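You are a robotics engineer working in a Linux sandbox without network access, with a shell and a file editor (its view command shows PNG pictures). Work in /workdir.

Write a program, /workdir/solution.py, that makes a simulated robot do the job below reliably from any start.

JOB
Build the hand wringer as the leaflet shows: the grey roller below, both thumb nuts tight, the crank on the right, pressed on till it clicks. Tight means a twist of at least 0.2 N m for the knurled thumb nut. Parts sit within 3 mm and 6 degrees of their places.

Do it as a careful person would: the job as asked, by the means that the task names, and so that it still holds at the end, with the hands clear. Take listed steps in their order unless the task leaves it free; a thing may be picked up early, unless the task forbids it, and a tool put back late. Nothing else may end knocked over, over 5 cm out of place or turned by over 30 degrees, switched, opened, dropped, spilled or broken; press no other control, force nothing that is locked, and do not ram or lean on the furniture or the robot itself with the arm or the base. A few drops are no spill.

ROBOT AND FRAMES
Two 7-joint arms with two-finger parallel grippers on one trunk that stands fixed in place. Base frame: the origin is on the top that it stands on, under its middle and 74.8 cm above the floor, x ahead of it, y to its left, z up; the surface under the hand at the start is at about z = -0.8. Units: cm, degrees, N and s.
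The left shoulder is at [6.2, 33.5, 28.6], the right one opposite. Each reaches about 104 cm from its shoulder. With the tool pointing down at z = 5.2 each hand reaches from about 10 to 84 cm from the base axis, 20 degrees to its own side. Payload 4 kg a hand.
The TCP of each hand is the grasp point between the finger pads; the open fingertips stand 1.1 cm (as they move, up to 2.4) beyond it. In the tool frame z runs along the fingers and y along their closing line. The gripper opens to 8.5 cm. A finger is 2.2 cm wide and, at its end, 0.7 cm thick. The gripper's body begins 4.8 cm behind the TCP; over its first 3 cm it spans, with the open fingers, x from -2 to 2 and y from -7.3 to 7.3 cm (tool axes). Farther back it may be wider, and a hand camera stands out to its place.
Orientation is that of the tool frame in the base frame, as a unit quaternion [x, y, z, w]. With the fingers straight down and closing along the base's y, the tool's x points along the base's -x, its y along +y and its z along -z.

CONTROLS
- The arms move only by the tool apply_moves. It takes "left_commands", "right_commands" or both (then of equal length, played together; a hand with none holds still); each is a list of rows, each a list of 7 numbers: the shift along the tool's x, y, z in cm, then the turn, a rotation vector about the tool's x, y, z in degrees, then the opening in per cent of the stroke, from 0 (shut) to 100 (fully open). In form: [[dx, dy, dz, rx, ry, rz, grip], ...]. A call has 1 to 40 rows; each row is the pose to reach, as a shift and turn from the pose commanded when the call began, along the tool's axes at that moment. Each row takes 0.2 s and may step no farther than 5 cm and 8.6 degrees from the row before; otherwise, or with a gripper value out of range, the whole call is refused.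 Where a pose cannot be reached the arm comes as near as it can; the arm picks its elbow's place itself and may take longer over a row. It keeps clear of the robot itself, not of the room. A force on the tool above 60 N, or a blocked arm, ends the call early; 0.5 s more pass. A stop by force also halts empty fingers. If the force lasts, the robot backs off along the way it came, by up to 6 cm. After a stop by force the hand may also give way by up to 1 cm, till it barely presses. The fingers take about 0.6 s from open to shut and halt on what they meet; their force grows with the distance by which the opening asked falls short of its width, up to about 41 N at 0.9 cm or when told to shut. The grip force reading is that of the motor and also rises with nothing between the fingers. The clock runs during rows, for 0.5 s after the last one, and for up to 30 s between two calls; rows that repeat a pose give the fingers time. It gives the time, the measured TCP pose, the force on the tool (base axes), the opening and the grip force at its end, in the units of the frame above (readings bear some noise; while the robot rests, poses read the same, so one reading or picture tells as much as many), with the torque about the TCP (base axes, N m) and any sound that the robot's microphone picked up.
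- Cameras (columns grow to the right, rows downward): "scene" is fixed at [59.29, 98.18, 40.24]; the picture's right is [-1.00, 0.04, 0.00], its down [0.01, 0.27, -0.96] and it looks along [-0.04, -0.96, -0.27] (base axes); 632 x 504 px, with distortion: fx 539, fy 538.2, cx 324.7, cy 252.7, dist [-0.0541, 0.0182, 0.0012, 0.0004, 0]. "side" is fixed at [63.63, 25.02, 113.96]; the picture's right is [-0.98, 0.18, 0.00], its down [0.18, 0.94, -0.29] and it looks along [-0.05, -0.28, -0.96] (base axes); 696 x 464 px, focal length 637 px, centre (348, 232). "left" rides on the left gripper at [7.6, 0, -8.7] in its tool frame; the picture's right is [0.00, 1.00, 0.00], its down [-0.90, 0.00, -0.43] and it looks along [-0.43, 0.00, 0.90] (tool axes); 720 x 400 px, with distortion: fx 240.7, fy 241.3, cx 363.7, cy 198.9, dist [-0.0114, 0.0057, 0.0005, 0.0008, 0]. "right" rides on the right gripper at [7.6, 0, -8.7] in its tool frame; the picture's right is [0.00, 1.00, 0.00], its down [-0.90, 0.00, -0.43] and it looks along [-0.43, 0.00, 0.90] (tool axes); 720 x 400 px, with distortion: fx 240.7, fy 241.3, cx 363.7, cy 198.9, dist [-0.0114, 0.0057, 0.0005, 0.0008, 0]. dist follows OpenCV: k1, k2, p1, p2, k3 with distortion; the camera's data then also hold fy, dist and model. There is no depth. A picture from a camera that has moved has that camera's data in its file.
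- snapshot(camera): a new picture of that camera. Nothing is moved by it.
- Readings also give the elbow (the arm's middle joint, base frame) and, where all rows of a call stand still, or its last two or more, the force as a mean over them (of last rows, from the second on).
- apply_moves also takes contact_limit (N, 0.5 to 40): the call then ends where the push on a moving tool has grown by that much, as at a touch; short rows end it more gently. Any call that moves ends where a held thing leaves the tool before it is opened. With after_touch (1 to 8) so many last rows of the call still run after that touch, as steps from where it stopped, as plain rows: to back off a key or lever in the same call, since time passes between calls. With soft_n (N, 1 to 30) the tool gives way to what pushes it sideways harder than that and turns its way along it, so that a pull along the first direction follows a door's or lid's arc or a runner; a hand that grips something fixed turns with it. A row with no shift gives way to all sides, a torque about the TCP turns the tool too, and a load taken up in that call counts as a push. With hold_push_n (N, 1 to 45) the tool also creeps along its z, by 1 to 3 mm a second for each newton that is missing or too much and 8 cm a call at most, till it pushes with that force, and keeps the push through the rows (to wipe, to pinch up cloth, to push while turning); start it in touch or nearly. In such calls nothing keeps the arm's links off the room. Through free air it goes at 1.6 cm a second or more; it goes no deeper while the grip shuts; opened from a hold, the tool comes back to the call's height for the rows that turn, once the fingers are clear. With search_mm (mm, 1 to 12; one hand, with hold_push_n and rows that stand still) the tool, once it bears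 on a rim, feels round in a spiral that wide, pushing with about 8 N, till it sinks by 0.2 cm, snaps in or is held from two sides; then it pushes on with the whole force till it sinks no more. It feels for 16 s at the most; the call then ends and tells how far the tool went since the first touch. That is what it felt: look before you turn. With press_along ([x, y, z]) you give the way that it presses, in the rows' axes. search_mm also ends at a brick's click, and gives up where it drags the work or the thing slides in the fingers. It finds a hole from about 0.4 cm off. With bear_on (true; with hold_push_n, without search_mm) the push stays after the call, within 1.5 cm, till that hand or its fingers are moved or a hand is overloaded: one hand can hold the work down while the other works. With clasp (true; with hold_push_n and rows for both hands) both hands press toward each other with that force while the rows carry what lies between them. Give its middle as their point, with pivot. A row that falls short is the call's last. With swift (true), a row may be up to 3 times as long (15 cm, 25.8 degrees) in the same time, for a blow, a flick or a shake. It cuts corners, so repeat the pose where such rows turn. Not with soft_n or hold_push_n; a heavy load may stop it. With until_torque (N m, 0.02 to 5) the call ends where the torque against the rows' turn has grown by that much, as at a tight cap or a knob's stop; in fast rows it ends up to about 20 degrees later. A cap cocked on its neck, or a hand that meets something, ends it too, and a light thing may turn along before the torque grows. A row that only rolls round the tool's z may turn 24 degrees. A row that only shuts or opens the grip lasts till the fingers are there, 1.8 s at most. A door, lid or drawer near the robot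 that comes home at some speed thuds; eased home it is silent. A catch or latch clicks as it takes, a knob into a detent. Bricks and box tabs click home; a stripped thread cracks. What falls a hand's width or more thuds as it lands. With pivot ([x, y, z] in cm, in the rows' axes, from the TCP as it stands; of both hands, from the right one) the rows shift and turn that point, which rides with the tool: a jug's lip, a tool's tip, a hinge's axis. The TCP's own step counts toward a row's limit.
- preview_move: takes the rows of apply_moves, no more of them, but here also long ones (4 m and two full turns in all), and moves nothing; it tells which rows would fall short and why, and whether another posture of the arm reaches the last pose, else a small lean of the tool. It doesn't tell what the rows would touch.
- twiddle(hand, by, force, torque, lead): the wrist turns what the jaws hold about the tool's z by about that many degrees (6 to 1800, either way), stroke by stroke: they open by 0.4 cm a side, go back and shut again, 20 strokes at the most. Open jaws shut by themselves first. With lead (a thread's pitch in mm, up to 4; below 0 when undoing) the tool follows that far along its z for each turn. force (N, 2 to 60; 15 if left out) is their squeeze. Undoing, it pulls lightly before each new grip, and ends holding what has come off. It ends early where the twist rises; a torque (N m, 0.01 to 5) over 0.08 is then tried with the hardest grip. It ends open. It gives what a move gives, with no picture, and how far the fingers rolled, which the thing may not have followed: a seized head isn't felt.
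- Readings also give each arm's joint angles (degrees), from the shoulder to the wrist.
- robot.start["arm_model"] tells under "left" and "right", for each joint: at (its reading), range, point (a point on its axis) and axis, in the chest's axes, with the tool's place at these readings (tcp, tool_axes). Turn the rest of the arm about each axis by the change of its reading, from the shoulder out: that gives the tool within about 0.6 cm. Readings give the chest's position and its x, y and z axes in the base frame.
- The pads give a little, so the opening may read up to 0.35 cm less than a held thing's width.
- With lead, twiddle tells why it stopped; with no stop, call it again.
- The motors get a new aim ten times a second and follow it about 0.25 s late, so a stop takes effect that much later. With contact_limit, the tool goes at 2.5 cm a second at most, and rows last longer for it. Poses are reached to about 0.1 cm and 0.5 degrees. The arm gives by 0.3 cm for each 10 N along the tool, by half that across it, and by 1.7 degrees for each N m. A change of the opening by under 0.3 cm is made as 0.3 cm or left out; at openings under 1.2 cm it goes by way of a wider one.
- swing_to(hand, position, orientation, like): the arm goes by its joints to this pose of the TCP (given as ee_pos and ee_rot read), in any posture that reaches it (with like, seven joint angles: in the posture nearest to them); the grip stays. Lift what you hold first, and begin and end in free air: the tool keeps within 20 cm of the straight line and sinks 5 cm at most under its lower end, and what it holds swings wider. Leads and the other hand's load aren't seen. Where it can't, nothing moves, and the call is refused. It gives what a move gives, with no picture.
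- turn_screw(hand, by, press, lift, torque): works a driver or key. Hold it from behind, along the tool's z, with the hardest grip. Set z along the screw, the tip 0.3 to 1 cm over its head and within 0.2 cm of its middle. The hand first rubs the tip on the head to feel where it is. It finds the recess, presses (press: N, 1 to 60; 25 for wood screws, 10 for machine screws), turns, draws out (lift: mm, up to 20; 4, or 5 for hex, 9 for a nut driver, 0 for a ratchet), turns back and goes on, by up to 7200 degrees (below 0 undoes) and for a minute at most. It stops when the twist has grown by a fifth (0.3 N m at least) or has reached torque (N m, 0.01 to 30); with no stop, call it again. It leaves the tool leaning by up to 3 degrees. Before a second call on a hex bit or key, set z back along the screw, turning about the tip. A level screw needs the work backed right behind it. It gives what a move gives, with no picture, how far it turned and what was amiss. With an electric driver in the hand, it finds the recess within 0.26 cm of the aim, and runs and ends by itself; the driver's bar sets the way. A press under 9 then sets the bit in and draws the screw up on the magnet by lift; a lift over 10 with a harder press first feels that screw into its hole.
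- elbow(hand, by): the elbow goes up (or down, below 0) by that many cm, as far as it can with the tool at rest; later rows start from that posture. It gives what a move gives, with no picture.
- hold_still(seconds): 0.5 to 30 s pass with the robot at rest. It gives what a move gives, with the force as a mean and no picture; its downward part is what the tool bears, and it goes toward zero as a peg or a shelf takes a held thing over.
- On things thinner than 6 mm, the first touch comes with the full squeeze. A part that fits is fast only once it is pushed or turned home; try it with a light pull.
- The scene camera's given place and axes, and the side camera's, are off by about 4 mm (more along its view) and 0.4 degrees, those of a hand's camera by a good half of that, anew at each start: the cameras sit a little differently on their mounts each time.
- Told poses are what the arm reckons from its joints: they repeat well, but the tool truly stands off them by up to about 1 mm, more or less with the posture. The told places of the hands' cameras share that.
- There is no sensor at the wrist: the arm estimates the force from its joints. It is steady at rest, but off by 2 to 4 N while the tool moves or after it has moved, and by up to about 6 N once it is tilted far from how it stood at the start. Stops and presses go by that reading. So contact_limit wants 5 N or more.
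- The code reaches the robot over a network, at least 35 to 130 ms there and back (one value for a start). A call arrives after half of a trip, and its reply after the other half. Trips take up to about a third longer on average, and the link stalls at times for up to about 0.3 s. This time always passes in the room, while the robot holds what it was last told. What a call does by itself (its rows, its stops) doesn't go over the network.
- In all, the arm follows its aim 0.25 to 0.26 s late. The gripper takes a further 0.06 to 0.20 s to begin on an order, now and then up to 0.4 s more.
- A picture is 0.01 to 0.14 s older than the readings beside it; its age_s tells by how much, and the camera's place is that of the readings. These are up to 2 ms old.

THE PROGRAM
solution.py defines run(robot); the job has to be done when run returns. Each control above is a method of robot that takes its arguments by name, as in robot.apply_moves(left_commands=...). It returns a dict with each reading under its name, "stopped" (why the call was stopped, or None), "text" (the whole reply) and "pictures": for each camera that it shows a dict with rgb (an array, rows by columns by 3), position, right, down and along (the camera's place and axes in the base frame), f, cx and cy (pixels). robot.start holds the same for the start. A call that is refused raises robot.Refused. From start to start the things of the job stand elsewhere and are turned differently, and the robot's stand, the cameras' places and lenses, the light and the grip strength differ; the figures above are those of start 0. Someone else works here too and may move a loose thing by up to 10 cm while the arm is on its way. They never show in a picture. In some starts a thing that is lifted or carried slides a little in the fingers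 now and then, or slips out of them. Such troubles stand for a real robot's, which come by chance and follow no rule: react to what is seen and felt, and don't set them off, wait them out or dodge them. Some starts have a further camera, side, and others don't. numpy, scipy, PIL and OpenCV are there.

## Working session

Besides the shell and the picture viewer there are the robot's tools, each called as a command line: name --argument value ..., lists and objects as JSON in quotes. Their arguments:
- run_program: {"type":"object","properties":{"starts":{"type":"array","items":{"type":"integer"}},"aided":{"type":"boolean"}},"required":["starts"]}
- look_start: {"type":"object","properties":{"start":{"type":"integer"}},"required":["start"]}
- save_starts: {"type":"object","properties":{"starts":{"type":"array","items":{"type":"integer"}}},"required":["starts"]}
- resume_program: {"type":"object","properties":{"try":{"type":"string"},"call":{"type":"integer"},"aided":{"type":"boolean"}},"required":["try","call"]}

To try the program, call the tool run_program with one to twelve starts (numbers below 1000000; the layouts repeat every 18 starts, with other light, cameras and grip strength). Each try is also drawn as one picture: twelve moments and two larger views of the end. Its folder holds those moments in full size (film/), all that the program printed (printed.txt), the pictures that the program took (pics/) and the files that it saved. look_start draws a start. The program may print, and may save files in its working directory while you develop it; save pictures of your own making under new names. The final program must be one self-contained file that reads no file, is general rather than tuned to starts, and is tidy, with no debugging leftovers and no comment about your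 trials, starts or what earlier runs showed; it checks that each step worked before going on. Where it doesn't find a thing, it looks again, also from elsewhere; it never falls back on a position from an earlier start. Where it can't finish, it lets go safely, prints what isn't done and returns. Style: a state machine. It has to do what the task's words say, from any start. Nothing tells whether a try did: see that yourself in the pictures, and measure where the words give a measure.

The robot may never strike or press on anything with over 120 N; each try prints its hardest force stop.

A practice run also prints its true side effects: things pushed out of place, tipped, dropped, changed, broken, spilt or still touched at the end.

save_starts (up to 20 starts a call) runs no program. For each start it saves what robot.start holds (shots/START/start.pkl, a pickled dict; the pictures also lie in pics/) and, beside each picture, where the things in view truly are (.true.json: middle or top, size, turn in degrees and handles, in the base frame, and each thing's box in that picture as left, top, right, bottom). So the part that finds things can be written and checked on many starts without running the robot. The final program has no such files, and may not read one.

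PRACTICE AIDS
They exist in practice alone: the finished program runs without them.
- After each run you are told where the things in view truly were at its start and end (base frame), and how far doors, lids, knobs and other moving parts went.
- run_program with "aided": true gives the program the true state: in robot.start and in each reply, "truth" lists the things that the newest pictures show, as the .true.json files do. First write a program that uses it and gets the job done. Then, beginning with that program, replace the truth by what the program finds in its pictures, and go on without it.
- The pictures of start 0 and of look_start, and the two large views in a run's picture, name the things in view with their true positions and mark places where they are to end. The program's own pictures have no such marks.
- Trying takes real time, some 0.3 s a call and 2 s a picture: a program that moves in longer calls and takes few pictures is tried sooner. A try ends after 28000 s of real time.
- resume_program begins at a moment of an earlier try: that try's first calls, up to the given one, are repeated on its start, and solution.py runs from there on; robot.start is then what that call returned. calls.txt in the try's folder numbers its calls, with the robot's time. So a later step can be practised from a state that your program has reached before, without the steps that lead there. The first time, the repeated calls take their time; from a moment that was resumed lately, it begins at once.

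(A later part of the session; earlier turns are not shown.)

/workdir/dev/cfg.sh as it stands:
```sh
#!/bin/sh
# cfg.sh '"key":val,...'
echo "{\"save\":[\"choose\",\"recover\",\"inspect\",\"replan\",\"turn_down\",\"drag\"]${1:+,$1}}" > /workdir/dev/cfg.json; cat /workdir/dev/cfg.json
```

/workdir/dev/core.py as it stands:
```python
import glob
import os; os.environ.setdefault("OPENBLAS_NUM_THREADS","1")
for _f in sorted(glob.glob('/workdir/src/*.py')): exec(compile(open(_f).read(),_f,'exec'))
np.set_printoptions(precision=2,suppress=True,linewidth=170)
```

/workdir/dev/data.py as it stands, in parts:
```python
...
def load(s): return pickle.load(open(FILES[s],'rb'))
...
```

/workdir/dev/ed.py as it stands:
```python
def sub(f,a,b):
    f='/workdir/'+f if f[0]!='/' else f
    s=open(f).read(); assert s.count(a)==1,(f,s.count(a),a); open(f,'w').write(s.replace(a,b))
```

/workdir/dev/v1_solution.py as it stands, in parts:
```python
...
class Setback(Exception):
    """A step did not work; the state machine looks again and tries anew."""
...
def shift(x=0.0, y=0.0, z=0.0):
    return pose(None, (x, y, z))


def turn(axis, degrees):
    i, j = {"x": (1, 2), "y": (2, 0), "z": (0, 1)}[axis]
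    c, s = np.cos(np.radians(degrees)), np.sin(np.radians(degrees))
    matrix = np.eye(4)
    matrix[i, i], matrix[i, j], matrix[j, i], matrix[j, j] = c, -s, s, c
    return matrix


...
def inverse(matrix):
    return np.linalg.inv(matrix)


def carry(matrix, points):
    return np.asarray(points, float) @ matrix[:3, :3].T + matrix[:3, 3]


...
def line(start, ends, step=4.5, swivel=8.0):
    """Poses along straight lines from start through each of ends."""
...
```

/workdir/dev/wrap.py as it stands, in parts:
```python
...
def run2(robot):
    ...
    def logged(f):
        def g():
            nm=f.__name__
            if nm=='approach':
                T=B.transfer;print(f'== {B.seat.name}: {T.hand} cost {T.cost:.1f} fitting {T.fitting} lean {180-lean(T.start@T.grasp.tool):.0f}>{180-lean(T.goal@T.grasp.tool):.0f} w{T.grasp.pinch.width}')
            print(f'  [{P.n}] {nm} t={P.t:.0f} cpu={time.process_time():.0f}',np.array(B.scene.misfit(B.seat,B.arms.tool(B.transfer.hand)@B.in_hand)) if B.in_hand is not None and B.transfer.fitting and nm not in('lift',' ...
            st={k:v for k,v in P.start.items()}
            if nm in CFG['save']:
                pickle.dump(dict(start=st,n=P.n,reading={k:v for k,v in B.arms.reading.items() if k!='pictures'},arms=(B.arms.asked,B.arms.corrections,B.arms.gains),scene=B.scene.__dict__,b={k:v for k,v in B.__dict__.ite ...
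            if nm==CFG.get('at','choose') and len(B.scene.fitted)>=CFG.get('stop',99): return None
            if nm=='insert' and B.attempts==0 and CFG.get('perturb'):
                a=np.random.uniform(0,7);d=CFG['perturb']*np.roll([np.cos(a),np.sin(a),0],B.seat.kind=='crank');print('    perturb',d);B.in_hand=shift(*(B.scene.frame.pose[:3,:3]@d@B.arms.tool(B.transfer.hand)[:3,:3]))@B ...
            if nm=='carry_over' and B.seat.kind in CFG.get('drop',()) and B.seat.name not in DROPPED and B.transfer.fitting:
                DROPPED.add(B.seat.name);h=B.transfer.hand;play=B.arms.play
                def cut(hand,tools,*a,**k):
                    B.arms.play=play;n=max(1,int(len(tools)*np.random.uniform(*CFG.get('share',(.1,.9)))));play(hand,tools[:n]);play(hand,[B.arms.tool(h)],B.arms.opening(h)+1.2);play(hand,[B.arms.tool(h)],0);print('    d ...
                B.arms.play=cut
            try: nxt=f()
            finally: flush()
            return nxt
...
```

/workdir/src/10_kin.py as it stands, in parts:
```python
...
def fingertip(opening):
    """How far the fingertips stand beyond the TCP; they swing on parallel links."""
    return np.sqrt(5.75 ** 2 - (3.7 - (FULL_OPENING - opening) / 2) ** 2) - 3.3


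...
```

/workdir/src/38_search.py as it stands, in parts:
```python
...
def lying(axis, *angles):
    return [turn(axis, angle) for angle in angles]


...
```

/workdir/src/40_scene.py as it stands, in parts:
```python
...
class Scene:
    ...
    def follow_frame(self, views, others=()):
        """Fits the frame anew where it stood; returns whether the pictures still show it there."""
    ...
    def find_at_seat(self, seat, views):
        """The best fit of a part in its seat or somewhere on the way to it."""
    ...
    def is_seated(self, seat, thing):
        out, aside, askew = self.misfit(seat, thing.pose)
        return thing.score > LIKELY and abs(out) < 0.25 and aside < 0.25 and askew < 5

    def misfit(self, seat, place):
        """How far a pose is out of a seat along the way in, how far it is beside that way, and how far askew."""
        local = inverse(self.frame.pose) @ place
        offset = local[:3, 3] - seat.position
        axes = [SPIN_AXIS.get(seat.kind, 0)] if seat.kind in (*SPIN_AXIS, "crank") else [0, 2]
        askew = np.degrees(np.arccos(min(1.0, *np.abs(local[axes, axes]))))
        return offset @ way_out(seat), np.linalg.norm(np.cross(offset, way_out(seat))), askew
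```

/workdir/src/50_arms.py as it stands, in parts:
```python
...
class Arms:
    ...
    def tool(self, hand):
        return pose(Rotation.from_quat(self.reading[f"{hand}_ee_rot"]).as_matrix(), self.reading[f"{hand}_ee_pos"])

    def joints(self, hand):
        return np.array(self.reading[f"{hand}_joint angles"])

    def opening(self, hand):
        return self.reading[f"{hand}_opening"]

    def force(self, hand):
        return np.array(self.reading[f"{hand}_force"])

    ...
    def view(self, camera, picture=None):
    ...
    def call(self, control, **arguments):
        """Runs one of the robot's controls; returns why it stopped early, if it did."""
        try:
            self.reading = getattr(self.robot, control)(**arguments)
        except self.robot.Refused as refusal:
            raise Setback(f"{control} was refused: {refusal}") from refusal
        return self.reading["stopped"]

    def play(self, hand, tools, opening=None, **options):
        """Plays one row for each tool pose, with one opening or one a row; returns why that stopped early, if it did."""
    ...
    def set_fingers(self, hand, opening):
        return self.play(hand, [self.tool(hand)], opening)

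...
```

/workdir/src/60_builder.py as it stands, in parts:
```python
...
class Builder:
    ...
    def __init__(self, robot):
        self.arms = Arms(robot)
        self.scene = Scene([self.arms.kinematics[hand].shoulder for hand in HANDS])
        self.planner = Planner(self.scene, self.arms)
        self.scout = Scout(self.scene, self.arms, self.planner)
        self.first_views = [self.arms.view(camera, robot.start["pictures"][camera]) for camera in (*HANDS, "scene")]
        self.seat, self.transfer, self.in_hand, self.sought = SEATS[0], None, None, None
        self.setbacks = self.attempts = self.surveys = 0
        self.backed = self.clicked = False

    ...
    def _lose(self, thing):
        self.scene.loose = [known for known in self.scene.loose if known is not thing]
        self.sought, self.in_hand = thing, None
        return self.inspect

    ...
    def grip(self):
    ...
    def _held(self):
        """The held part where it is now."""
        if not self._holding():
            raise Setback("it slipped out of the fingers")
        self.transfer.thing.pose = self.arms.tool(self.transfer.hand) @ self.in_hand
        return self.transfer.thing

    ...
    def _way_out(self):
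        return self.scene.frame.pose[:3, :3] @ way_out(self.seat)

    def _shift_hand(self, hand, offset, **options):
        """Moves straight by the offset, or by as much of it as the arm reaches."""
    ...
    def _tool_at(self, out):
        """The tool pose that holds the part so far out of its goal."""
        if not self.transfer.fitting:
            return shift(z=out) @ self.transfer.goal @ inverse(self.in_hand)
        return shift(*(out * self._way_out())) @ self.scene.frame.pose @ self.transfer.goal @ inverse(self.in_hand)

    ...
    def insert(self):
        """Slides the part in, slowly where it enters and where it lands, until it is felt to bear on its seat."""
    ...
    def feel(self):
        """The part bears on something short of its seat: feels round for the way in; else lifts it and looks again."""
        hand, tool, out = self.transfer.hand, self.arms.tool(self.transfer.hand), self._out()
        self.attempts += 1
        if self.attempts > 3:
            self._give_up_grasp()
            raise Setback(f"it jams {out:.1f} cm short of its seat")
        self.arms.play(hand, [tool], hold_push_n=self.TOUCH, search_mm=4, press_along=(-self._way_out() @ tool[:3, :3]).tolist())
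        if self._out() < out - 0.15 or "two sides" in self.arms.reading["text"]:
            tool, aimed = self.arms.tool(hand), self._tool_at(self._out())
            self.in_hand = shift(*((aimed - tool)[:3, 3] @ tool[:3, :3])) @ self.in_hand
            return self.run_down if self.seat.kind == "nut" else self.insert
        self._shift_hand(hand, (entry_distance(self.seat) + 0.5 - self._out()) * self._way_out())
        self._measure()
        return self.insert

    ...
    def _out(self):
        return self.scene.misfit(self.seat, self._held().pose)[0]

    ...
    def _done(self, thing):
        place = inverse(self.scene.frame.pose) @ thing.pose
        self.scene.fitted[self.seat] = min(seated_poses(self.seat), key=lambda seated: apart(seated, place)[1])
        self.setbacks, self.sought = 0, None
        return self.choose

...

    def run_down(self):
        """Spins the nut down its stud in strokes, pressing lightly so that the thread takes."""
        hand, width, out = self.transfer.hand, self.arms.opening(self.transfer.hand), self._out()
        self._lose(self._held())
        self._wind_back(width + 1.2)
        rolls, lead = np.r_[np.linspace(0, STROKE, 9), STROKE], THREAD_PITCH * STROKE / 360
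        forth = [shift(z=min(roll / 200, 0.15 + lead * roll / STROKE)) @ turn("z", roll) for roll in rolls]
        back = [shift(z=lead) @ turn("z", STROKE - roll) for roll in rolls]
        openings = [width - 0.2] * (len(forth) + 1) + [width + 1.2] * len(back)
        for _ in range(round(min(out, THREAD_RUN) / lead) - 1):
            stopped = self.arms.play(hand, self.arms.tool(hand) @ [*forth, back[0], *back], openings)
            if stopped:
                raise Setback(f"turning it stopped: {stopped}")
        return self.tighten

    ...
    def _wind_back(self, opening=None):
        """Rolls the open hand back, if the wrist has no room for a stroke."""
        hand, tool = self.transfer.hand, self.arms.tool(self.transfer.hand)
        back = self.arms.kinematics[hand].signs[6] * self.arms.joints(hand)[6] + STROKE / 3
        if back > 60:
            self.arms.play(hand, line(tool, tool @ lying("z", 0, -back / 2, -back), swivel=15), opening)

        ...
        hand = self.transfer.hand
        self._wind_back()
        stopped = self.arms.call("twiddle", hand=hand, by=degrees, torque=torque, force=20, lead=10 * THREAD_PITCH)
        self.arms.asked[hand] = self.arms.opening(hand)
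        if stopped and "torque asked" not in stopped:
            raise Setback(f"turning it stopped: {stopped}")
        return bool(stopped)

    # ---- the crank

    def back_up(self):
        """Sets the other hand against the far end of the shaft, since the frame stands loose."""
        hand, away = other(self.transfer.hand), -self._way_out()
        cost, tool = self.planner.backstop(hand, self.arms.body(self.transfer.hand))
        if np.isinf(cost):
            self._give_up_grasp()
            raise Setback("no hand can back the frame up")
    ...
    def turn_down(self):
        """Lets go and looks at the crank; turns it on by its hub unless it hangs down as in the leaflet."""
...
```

resume_program --try "037_start115" --call 222 --aided true

```text
start 115: the program ran to its end; ended at 753 s after 18 calls; force stops 0; side effects: none; picture: runs/038_start115/film.png
truly, at the start (base frame, cm): bearing liner middle [62.1, 32.4, 4.7], turned 72.0 degrees; pressure block middle [90.0, 20.9, 3.1], turned 147.0 degrees; wringer spring middle [38.2, 3.1, 1.7], turned 19.0 degrees; bearing liner middle [71.8, 21.2, 4.7], turned 75.0 degrees; pressure block middle [19.7, 5.1, 3.1], turned 138.0 degrees; wringer spring middle [23.7, 22.1, 1.7], turned -159.0 degrees; grey roller middle [78.0, 26.6, 2.6], turned 89.0 degrees; yellow roller middle [32.0, 27.5, 2.6], turned 89.0 degrees; top bar middle [83.3, 1.8, 1.8], turned -91.0 degrees; knurled thumb nut middle [69.3, 33.0, 1.4], turned 78.0 degrees; knurled thumb nut middle [54.2, 26.7, 1.4], turned 130.0 degrees; wringer crank middle [27.5, 13.0, 1.7], turned -60.0 degrees; hand wringer leaflet middle [46.3, -11.1, 12.9], turned 178.0 degrees; wringer frame middle [54.2, 13.6,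 8.4], turned 179.0 degrees; wringer board middle [54.3, 17.6, 1.2], turned 179.0 degrees
truly, at the end (base frame, cm): bearing liner middle [44.4, 14.1, 6.9], turned -2.0 degrees; pressure block middle [44.4, 14.2, 11.6], turned -2.0 degrees; wringer spring middle [63.3, 13.7, 13.4], turned 3.0 degrees; bearing liner middle [63.3, 13.5, 6.9], turned 178.0 degrees; pressure block middle [63.4, 13.6, 11.6], turned -2.0 degrees; wringer spring middle [44.3, 14.2, 13.4], turned 21.0 degrees; grey roller middle [53.9, 13.9, 4.6], turned 88.0 degrees; yellow roller middle [52.9, 13.8, 8.5], turned 88.0 degrees; top bar middle [53.8, 13.9, 15.8], turned -1.0 degrees; knurled thumb nut middle [63.3, 11.6, 16.3], turned 73.0 degrees; knurled thumb nut middle [44.4, 16.1, 16.3], turned -71.0 degrees; wringer crank middle [27.5, 13.1, 1.7], turned -61.0 degrees; wringer frame middle [53.8, 13.9, 8.4], turned 178.0 degrees; wringer board middle [54.3, 17.6, 1.2], turned 179.0 degrees; hand wringer leaflet middle [46.3, -11.1, 12.9], turned 178.0 degrees
NUT [44.4, 16.1, 16.3] -65.0 0 ecc [-0.08 -0.01  1.52] frame [([53.8, 13.9, 8.4], 178.0)]
{'name': 'knurled thumb nut', 'centre': [44.4, 16.1, 16.3], 'size': [2.6, 2.6, 1.7], 'yaw': -65.0, 'tilt': 0, 'foot_top_z': [15.4, 17.1]}
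NUT [44.4, 16.1, 16.3] -61.0 0 ecc [ 0.   -0.03  1.53] frame [([53.8, 13.9, 8.4], 178.0)]
NUT [44.4, 16.1, 16.3] -63.0 0 ecc [-0.02 -0.03  1.52] frame [([53.8, 13.9, 8.4], 178.0)]
NUT [44.4, 16.1, 16.3] -64.0 0 ecc [ 0.01 -0.02  1.52] frame [([53.8, 13.9, 8.4], 178.0)]
NUT [44.4, 16.1, 16.3] -69.0 0 ecc [-0.01 -0.01  1.52] frame [([53.8, 13.9, 8.4], 178.0)]
NUT [44.4, 16.1, 16.3] -69.0 0 ecc [-0.04 -0.02  1.51] frame [([53.8, 13.9, 8.4], 178.0)]
NUT [44.4, 16.1, 16.3] -71.0 0 ecc [-0.1  -0.02  1.5 ] frame [([53.8, 13.9, 8.4], 178.0)]
NUT [44.4, 16.1, 16.3] -71.0 0 ecc [ 0.09 -0.03  1.51] frame [([53.8, 13.9, 8.4], 178.0)]
```

```bash
cd /workdir && grep -v joints runs/038*/log.txt | cut -c1-300
```

```text
      #225 hold_still right {'seconds': 0.5} F[-0.1, 0.4, 0.4] M[0.02, 0.0, 0.14] o2.69 p[21.84, -49.89, 42.03] 
NUT [44.4, 16.1, 16.3] -65.0 0 ecc [-0.08 -0.01  1.52] frame [([53.8, 13.9, 8.4], 178.0)]
{'name': 'knurled thumb nut', 'centre': [44.4, 16.1, 16.3], 'size': [2.6, 2.6, 1.7], 'yaw': -65.0, 'tilt': 0, 'foot_top_z': [15.4, 17.1]}
      #228 twiddle left {'by': 30, 'torque': 0.25, 'force': 20, 'lead': 1} F[-1.3, -1.3, 1.1] M[-0.04, -0.26, 0.14] o3.87 p[44.43, 16.08, 17.83] fingers rolled: 7.0 | strokes: 2 | stopped: the twist at the wrist rose to the torque asked for
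NUT [44.4, 16.1, 16.3] -61.0 0 ecc [ 0.   -0.03  1.53] frame [([53.8, 13.9, 8.4], 178.0)]
      #230 twiddle left {'by': 30, 'torque': 0.25, 'force': 20, 'lead': 1} F[0.1, -1.0, 0.3] M[-0.2, -0.06, 0.28] o3.81 p[44.44, 16.1, 17.82] fingers rolled: 2.0 | strokes: 2 | stopped: the twist at the wrist rose to the torque asked for
NUT [44.4, 16.1, 16.3] -63.0 0 ecc [-0.02 -0.03  1.52] frame [([53.8, 13.9, 8.4], 178.0)]
      #232 twiddle left {'by': 30, 'torque': 0.25, 'force': 60, 'lead': 1} F[0.1, 0.8, -0.1] M[-0.31, -0.02, -0.02] o3.81 p[44.41, 16.08, 17.82] fingers rolled: 1.0 | strokes: 2 | stopped: the twist at the wrist rose to the torque asked for
NUT [44.4, 16.1, 16.3] -64.0 0 ecc [ 0.01 -0.02  1.52] frame [([53.8, 13.9, 8.4], 178.0)]
      #234 twiddle left {'by': 30, 'torque': 0.38, 'force': 60, 'lead': 1} F[-1.8, -0.7, 0.3] M[-0.02, -0.15, -0.01] o3.81 p[44.42, 16.09, 17.82] fingers rolled: 30.0 | strokes: 1
NUT [44.4, 16.1, 16.3] -69.0 0 ecc [-0.01 -0.01  1.52] frame [([53.8, 13.9, 8.4], 178.0)]
      #236 twiddle left {'by': 30, 'torque': 0.25, 'force': 20, 'lead': 1} F[-0.8, -1.1, 1.3] M[-0.17, -0.09, 0.07] o3.81 p[44.44, 16.09, 17.81] fingers rolled: 2.0 | strokes: 2 | stopped: the twist at the wrist rose to the torque asked for
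NUT [44.4, 16.1, 16.3] -69.0 0 ecc [-0.04 -0.02  1.51] frame [([53.8, 13.9, 8.4], 178.0)]
      #238 twiddle left {'by': 30, 'torque': 0.3, 'force': 60, 'lead': 1} F[2.0, 0.6, 1.2] M[-0.25, 0.33, 0.01] o3.81 p[44.48, 16.04, 17.8] fingers rolled: 30.0 | strokes: 1
NUT [44.4, 16.1, 16.3] -71.0 0 ecc [-0.1  -0.02  1.5 ] frame [([53.8, 13.9, 8.4], 178.0)]
      #241 twiddle left {'by': 30, 'torque': 0.25, 'force': 60, 'lead': 1} F[1.0, -0.5, -1.1] M[-0.25, 0.08, -0.04] o3.81 p[44.34, 16.03, 17.81] fingers rolled: 2.0 | strokes: 2 | stopped: the twist at the wrist rose to the torque asked for
NUT [44.4, 16.1, 16.3] -71.0 0 ecc [ 0.09 -0.03  1.51] frame [([53.8, 13.9, 8.4], 178.0)]
```

```bash
cd /workdir && cat > dev/e_nut.py <<'EOF'
from core import *
import json
def nut(B,P,h):
    P.snapshot(camera=h);t=min((t for t in P.truth if 'nut' in t['name']),key=lambda t:np.linalg.norm(B.arms.tool(h)[:3,3]-t['centre']))
    f=[t for t in P.truth if 'frame' in t['name']]
    print('  NUT',t['centre'],t['yaw'],t['tilt'],'ecc',(np.array(t['centre'])-B.arms.tool(h)[:3,3])@B.arms.tool(h)[:3,:3],'frame',[(x['centre'],x['yaw']) for x in f])
    return t
def go(B,P):
    h=B.transfer.hand;A=B.arms
    A.call('hold_still',seconds=.5);nut(B,P,h);B._wind_back();nut(B,P,h)
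    A.set_fingers(h,0);print('  grip',A.reading[h+'_grip_force'],A.reading[h+'_torque']);nut(B,P,h)
    for i in range(8):
        A.play(h,line(A.tool(h),[A.tool(h)@turn('z',4)],swivel=2));print('  grip',A.reading[h+'_grip_force'],A.reading[h+'_torque'],A.opening(h));nut(B,P,h)
    A.set_fingers(h,3.8);nut(B,P,h)
    for by,tq,f in((30,.22,20),(30,.27,60),(30,.29,20),(30,.32,20),(30,.35,20)):
        B._wind_back();B.arms.call('twiddle',hand=h,by=by,torque=tq,force=f,lead=1);B.arms.asked[h]=B.arms.opening(h);nut(B,P,h)
EOF
python3 - <<'EOF'
import pickle,glob,sys
sys.path.insert(0,'/workdir/dev');import core
for d in sorted(glob.glob('/workdir/runs/03[457]*')):
    for f in sorted(glob.glob(d+'/st*turn_down.pkl'))[:1]:
        r=pickle.load(open(f,'rb'))['reading'];print(d[-12:],[(r[h+'_opening'],r[h+'_grip_force']) for h in('left','right')],[l.split('fingers rolled: ')[1][:18] +l.split()[2] for l in open(d+'/log.txt') if "'torque': 0.38" in l])
EOF
```

```text
s/034_start5 [(2.39, 35.4), (0.0, 26.3)] ['1.0 | strokes: 2 |right', '17.0 | strokes: 2 left']
s/035_start7 [(0.0, 26.1), (2.4, 32.7)] []
037_start108 [(2.4, 43.1), (0.0, 33.8)] ['1.0 | strokes: 2 |right', '30.0 | strokes: 1\nright', '1.0 | strokes: 2 |left']
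037_start109 [(0.0, 31.0), (2.41, 38.8)] ['30.0 | strokes: 2\nleft', '30.0 | strokes: 1\nleft']
037_start110 [(2.39, 31.2), (0.0, 24.0)] ['30.0 | strokes: 2\nright', '2.0 | strokes: 2 |right', '1.0 | strokes: 2 |left']
037_start111 [(2.42, 41.2), (0.0, 29.8)] ['30.0 | strokes: 1\nleft', '30.0 | strokes: 1\nleft']
037_start113 [(2.4, 41.8), (0.0, 34.0)] ['6.0 | strokes: 2 |right', '1.0 | strokes: 2 |right', '30.0 | strokes: 1\nleft']
037_start114 [(2.36, 43.0), (0.0, 32.2)] ['7.0 | strokes: 2 |right', '30.0 | strokes: 1\nright', '11.0 | strokes: 2 left']
037_start115 [(0.0, 28.8), (2.4, 37.9)] ['30.0 | strokes: 1\nleft', '30.0 | strokes: 1\nleft', '1.0 | strokes: 2 |left']
037_start116 [(2.4, 37.1), (0.0, 30.4)] ['1.0 | strokes: 2 |left', '1.0 | strokes: 2 |left']
```

resume_program --try "037_start115" --call 222 --aided true

```text
start 115: the program ran to its end; ended at 745 s after 35 calls; force stops 0; side effects: none; picture: runs/039_start115/film.png
truly, at the start (base frame, cm): bearing liner middle [62.1, 32.4, 4.7], turned 72.0 degrees; pressure block middle [90.0, 20.9, 3.1], turned 147.0 degrees; wringer spring middle [38.2, 3.1, 1.7], turned 19.0 degrees; bearing liner middle [71.8, 21.2, 4.7], turned 75.0 degrees; pressure block middle [19.7, 5.1, 3.1], turned 138.0 degrees; wringer spring middle [23.7, 22.1, 1.7], turned -159.0 degrees; grey roller middle [78.0, 26.6, 2.6], turned 89.0 degrees; yellow roller middle [32.0, 27.5, 2.6], turned 89.0 degrees; top bar middle [83.3, 1.8, 1.8], turned -91.0 degrees; knurled thumb nut middle [69.3, 33.0, 1.4], turned 78.0 degrees; knurled thumb nut middle [54.2, 26.7, 1.4], turned 130.0 degrees; wringer crank middle [27.5, 13.0, 1.7], turned -60.0 degrees; hand wringer leaflet middle [46.3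, -11.1, 12.9], turned 178.0 degrees; wringer frame middle [54.2, 13.6, 8.4], turned 179.0 degrees; wringer board middle [54.3, 17.6, 1.2], turned 179.0 degrees
truly, at the end (base frame, cm): bearing liner middle [44.4, 14.1, 6.9], turned -2.0 degrees; pressure block middle [44.4, 14.2, 11.6], turned -2.0 degrees; wringer spring middle [63.3, 13.7, 13.4], turned 3.0 degrees; bearing liner middle [63.3, 13.5, 6.9], turned 178.0 degrees; pressure block middle [63.4, 13.6, 11.6], turned -2.0 degrees; wringer spring middle [44.3, 14.2, 13.4], turned 21.0 degrees; grey roller middle [53.9, 13.9, 4.6], turned 88.0 degrees; yellow roller middle [52.9, 13.8, 8.5], turned 88.0 degrees; top bar middle [53.8, 13.9, 15.8], turned -2.0 degrees; knurled thumb nut middle [63.3, 11.6, 16.3], turned 73.0 degrees; knurled thumb nut middle [44.4, 16.1, 16.3], turned -72.0 degrees; wringer crank middle [27.5, 13.1, 1.7], turned -61.0 degrees; wringer frame middle [53.8, 13.9, 8.4], turned 178.0 degrees; wringer board middle [54.3, 17.6, 1.2], turned 179.0 degrees; hand wringer leaflet middle [46.3, -11.1, 12.9], turned 178.0 degrees
```

```bash
cd /workdir && grep -v joints runs/039*/log.txt | cut -c1-300
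```

```text
      #225 hold_still right {'seconds': 0.5} F[-0.1, 0.4, 0.4] M[0.02, 0.0, 0.14] o2.69 p[21.84, -49.89, 42.03] 
  NUT [44.4, 16.1, 16.3] -65.0 0 ecc [-0.08 -0.01  1.52] frame [([53.8, 13.9, 8.4], 178.0)]
  NUT [44.4, 16.1, 16.3] -65.0 0 ecc [ 0.04 -0.03  1.51] frame [([53.8, 13.9, 8.4], 178.0)]
  grip 38.3 [-0.13, 0.01, 0.08]
  NUT [44.4, 16.1, 16.3] -65.0 0 ecc [-0.02 -0.03  1.55] frame [([53.8, 13.9, 8.4], 178.0)]
  grip 37.5 [-0.21, -0.18, 0.17] 2.56
  NUT [44.4, 16.1, 16.3] -65.0 0 ecc [-0.02 -0.03  1.54] frame [([53.8, 13.9, 8.4], 178.0)]
  grip 37.5 [-0.37, 0.11, -0.01] 2.53
  NUT [44.4, 16.1, 16.3] -65.0 0 ecc [ 0.04 -0.03  1.54] frame [([53.8, 13.9, 8.4], 178.0)]
  grip 38.0 [-0.41, -0.12, 0.08] 2.48
  NUT [44.4, 16.1, 16.3] -65.0 0 ecc [ 0.03 -0.02  1.54] frame [([53.8, 13.9, 8.4], 178.0)]
  grip 37.9 [-0.11, -0.21, 0.28] 2.53
  NUT [44.4, 16.1, 16.3] -66.0 0 ecc [-0.03 -0.02  1.54] frame [([53.8, 13.9, 8.4], 178.0)]
  grip 37.6 [-0.37, -0.4, 0.35] 2.56
  NUT [44.4, 16.1, 16.3] -67.0 0 ecc [-0.03 -0.03  1.54] frame [([53.8, 13.9, 8.4], 178.0)]
  grip 37.8 [-0.27, 0.02, 0.36] 2.56
  NUT [44.4, 16.1, 16.3] -68.0 0 ecc [-0.03 -0.04  1.52] frame [([53.8, 13.9, 8.4], 178.0)]
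  grip 37.2 [-0.06, -0.34, 0.35] 2.56
  NUT [44.4, 16.1, 16.3] -68.0 0 ecc [-0.02 -0.04  1.51] frame [([53.8, 13.9, 8.4], 178.0)]
  grip 37.5 [-0.25, -0.26, 0.39] 2.56
  NUT [44.4, 16.1, 16.3] -68.0 0 ecc [-0.02 -0.04  1.51] frame [([53.8, 13.9, 8.4], 178.0)]
  NUT [44.4, 16.1, 16.3] -68.0 0 ecc [-0.03 -0.04  1.51] frame [([53.8, 13.9, 8.4], 178.0)]
      #249 twiddle left {'by': 30, 'torque': 0.22, 'force': 20, 'lead': 1} F[-0.7, 0.1, 2.5] M[-0.37, -0.23, 0.22] o3.87 p[44.45, 16.07, 17.81] fingers rolled: 2.0 | strokes: 2 | stopped: the twist at the wrist rose to the torque asked for
  NUT [44.4, 16.1, 16.3] -69.0 0 ecc [-0.03 -0.03  1.51] frame [([53.8, 13.9, 8.4], 178.0)]
      #251 twiddle left {'by': 30, 'torque': 0.27, 'force': 60, 'lead': 1} F[-1.1, -1.1, 0.9] M[-0.23, -0.21, 0.15] o3.81 p[44.48, 16.08, 17.81] fingers rolled: 1.0 | strokes: 2 | stopped: the twist at the wrist rose to the torque asked for
  NUT [44.4, 16.1, 16.3] -70.0 0 ecc [-0.06 -0.02  1.51] frame [([53.8, 13.9, 8.4], 178.0)]
      #253 twiddle left {'by': 30, 'torque': 0.29, 'force': 20, 'lead': 1} F[-0.2, -0.4, 0.7] M[-0.02, -0.11, 0.05] o3.81 p[44.49, 16.07, 17.81] fingers rolled: 1.0 | strokes: 2 | stopped: the twist at the wrist rose to the torque asked for
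  NUT [44.4, 16.1, 16.3] -71.0 0 ecc [-0.07 -0.03  1.51] frame [([53.8, 13.9, 8.4], 178.0)]
      #255 twiddle left {'by': 30, 'torque': 0.32, 'force': 20, 'lead': 1} F[-0.8, -1.1, 2.0] M[0.02, -0.2, -0.03] o3.81 p[44.49, 16.04, 17.77] fingers rolled: 30.0 | strokes: 1
  NUT [44.4, 16.1, 16.3] -72.0 0 ecc [-0.09 -0.02  1.47] frame [([53.8, 13.9, 8.4], 178.0)]
      #258 twiddle left {'by': 30, 'torque': 0.35, 'force': 20, 'lead': 1} F[-1.0, -0.8, 0.6] M[0.06, -0.21, 0.0] o3.92 p[44.47, 16.1, 17.81] fingers rolled: 1.0 | strokes: 2 | stopped: the twist at the wrist rose to the torque asked for
  NUT [44.4, 16.1, 16.3] -72.0 0 ecc [-0.04 -0.03  1.51] frame [([53.8, 13.9, 8.4], 178.0)]
```

```bash
cd /workdir/dev && cat > t.py <<'EOF'
from ed import sub
f='/workdir/src/60_builder.py';s=open(f).read()
a=s.index('    def run_down(self):');b=s.index('    # ---- the crank')
s=s[:a]+'''    def ease(self):
        """Takes the strain off the nut on its stud before it is turned."""
        hand = self.transfer.hand
        for _ in range(3):
            self._shift_hand(hand, (self.arms.force(hand) - 3 * UP) / (2.5 * self.STIFFNESS))
        self._lose(self._held())
        self.attempts, self.tight = 0, False
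        return self.spin

    def spin(self):
        """Gives the nut a quick stroke about its own axis, pressing lightly so that the thread takes."""
        hand, width = self.transfer.hand, self.transfer.grasp.pinch.width
        tool = self.arms.tool(hand)
        x, y, _ = carry(inverse(tool), self.transfer.thing.middle)
        rolls = np.linspace(0, min(STROKE, 0.8 * STROKE - self._wrist()), 9)
        forth = [tool @ shift(x, y, min(roll / 200, 0.2)) @ turn("z", roll) @ shift(-x, -y) for roll in rolls]
        stopped = self.arms.play(hand, [*forth, forth[-1], *[shift(z=0.2) @ forth[-1]] * 2], [width - 0.2] * 11 + [width + 1.2])
        if stopped:
            raise Setback(f"turning it stopped: {stopped}")
        return self.centre

    def tighten(self):
        """Gives the nut a slow stroke; if the wrist feels more than the twist asked for, nips it up with the hardest grip."""
        self.tight = self._twist(STROKE, 1.25 * TIGHT, 20)
        if self.tight:
            self._twist(30, 1.9 * TIGHT, 60)
        return self.centre

    def _twist(self, degrees, torque, force):
        """Returns whether the twist reached the torque."""
        hand = self.transfer.hand
        stopped = self.arms.call("twiddle", hand=hand, by=degrees, torque=torque, force=force, lead=10 * THREAD_PITCH)
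        self.arms.asked[hand] = self.arms.opening(hand)
        if stopped and "torque asked" not in stopped:
            raise Setback(f"turning it stopped: {stopped}")
        return bool(stopped)

    def centre(self):
        """Rolls the open hand round the nut, looks at it from both sides, and sets the hand true for the next stroke."""
        hand, pinch = self.transfer.hand, self.transfer.grasp.pinch
        views, tool = [self.arms.view(hand)], self.arms.tool(hand)
        roll = STROKE / 2 if self.tight and self._wrist() < 30 else -STROKE / 3 - self._wrist()
        self.arms.play(hand, line(tool, tool @ lying("z", roll / 2, roll, roll), swivel=20))
        views.append(self.arms.view(hand))
        self.scene.follow_frame(views)
        nut = self.scene.find_at_seat(self.seat, views)
        out, aside, askew = self.scene.misfit(self.seat, nut.pose)
        self.attempts += 1
        if nut.score < LIKELY or aside > 0.3 or askew > 12:
            raise Setback("it is not on its stud")
        if self.tight:
            if not self.scene.is_seated(self.seat, nut):
                raise Setback("it binds before it is down")
            self._shift_hand(hand, 4 * UP)
            return self._done(nut)
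        if self.attempts > 2 * THREAD_RUN / THREAD_PITCH * 360 / STROKE:
            raise Setback("it does not get tight")
        self.transfer.thing.pose = nut.pose
        self._shift_hand(hand, nut.middle + (fingertip(pinch.width) - 0.2) * UP - self.arms.tool(hand)[:3, 3])
        return self.spin if out > 0.2 else self.tighten

    def _wrist(self):
        hand = self.transfer.hand
        return self.arms.kinematics[hand].signs[6] * self.arms.joints(hand)[6]

'''+s[b:]
open(f,'w').write(s)
sub('src/60_builder.py','''        self.arms.play(hand, [tool], hold_push_n=self.TOUCH, search_mm=4, press_along=(-self._way_out() @ tool[:3, :3]).tolist())
        if self._out() < out - 0.15 or "two sides" in self.arms.reading["text"]:
            tool, aimed = self.arms.tool(hand), self._tool_at(self._out())
            self.in_hand = shift(*((aimed - tool)[:3, 3] @ tool[:3, :3])) @ self.in_hand
            return self.run_down if self.seat.kind == "nut" else self.insert
''','''        self.arms.play(hand, [tool], hold_push_n=self.TOUCH, search_mm=2 if self.seat.kind == "nut" else 4,
                       press_along=(-self._way_out() @ tool[:3, :3]).tolist())
        if self.seat.kind == "nut":
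            if self._out() < THREAD_RUN + 0.25:
                return self.ease
        elif self._out() < out - 0.15 or "two sides" in self.arms.reading["text"]:
            tool, aimed = self.arms.tool(hand), self._tool_at(self._out())
            self.in_hand = shift(*((aimed - tool)[:3, 3] @ tool[:3, :3])) @ self.in_hand
            return self.insert
''')
sub('src/60_builder.py','self.backed = self.clicked = False','self.backed = self.clicked = self.tight = False')
sub('dev/wrap.py',"""            st={k:v for k,v in P.start.items()}
""","""            st={k:v for k,v in P.start.items()}
            if nm in('spin','tighten','centre'):
                h=B.transfer.hand;print('      p',B.arms.tool(h)[:3,3],'F',B.arms.force(h),'j7',round(B._wrist()),'ecc',carry(inverse(B.arms.tool(h)),B.transfer.thing.middle),'misfit',np.array(B.scene.misfit(B.seat,B.transfer.thing.pose)),[(t['centre'],t['yaw']) for t in P.truth or() if 'frame' in t['name'] or 'nut' in t['name'] and np.linalg.norm(B.transfer.thing.middle-t['centre'])<5])
""")
EOF
python3 t.py; cd ..; sh dev/cfg.sh '"resume":"/workdir/runs/037_start112/st161_choose.pkl","stop":11'
```

```text
{"save":["choose","recover","inspect","replan","turn_down","drag"],"resume":"/workdir/runs/037_start112/st161_choose.pkl","stop":11}
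```

resume_program --try "037_start112" --call 161 --aided true

```text
start 112: the program ran to its end; ended at 764 s after 173 calls; force stops 0; side effects: none; picture: runs/040_start112/film.png
truly, at the start (base frame, cm): bearing liner middle [81.9, -23.4, 0.7], turned 40.0 degrees; pressure block middle [62.5, -3.6, 3.0], turned -11.0 degrees; wringer spring middle [36.9, 15.1, 1.6], turned -11.0 degrees; bearing liner middle [56.7, 9.0, 4.6], turned -178.0 degrees; pressure block middle [29.7, 19.4, 3.0], turned -1.0 degrees; wringer spring middle [16.3, 20.6, 1.6], turned 1.0 degrees; grey roller middle [71.5, -3.5, 2.5], turned 52.0 degrees; yellow roller middle [35.0, 24.5, 2.5], turned 52.0 degrees; top bar middle [69.3, -24.8, 1.7], turned 134.0 degrees; knurled thumb nut middle [61.9, 7.5, 1.3], turned 173.0 degrees; knurled thumb nut middle [50.0, 11.6, 1.3], turned 52.0 degrees; wringer crank middle [18.0, 12.3, 1.6], turned -71.0 degrees; hand wringer leaflet middle [36.8, -24.6, 12.8], turned 144.0 degrees; wringer board middle [47.1, 3.3, 1.1], turned 142.0 degrees; wringer frame middle [44.6, 0.1, 8.3], turned 142.0 degrees
truly, at the end (base frame, cm): bearing liner middle [37.1, 5.8, 6.8], turned -38.0 degrees; pressure block middle [52.2, -5.7, 11.5], turned -38.0 degrees; wringer spring middle [52.3, -5.7, 13.3], turned 169.0 degrees; bearing liner middle [52.2, -5.8, 6.8], turned -38.0 degrees; pressure block middle [37.2, 5.9, 11.5], turned 142.0 degrees; wringer spring middle [37.2, 6.0, 13.3], turned -29.0 degrees; grey roller middle [44.7, 0.1, 4.5], turned 52.0 degrees; yellow roller middle [43.8, 0.6, 8.4], turned 52.0 degrees; top bar middle [44.7, 0.0, 15.7], turned -38.0 degrees; knurled thumb nut middle [51.0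, -7.2, 16.2], turned 4.0 degrees; knurled thumb nut middle [38.3, 7.4, 16.2], turned 20.0 degrees; wringer crank middle [18.0, 12.3, 1.6], turned -72.0 degrees; wringer frame middle [44.7, 0.1, 8.3], turned 142.0 degrees; wringer board middle [47.1, 3.3, 1.1], turned 142.0 degrees; hand wringer leaflet middle [36.8, -24.6, 12.8], turned 144.0 degrees; orange t-shirt middle [4.7, -63.0, 2.8], its own corners (two of the hem, then the upper outer ends) [[4.3, -65.0, 1.7], [6.0, -63.7, -0.3], [1.1, -57.9, -0.3], [14.4, -67.5, 0.3]], the middle of its top edge [8.8, -58.3, -0.3], 19% lying open
```

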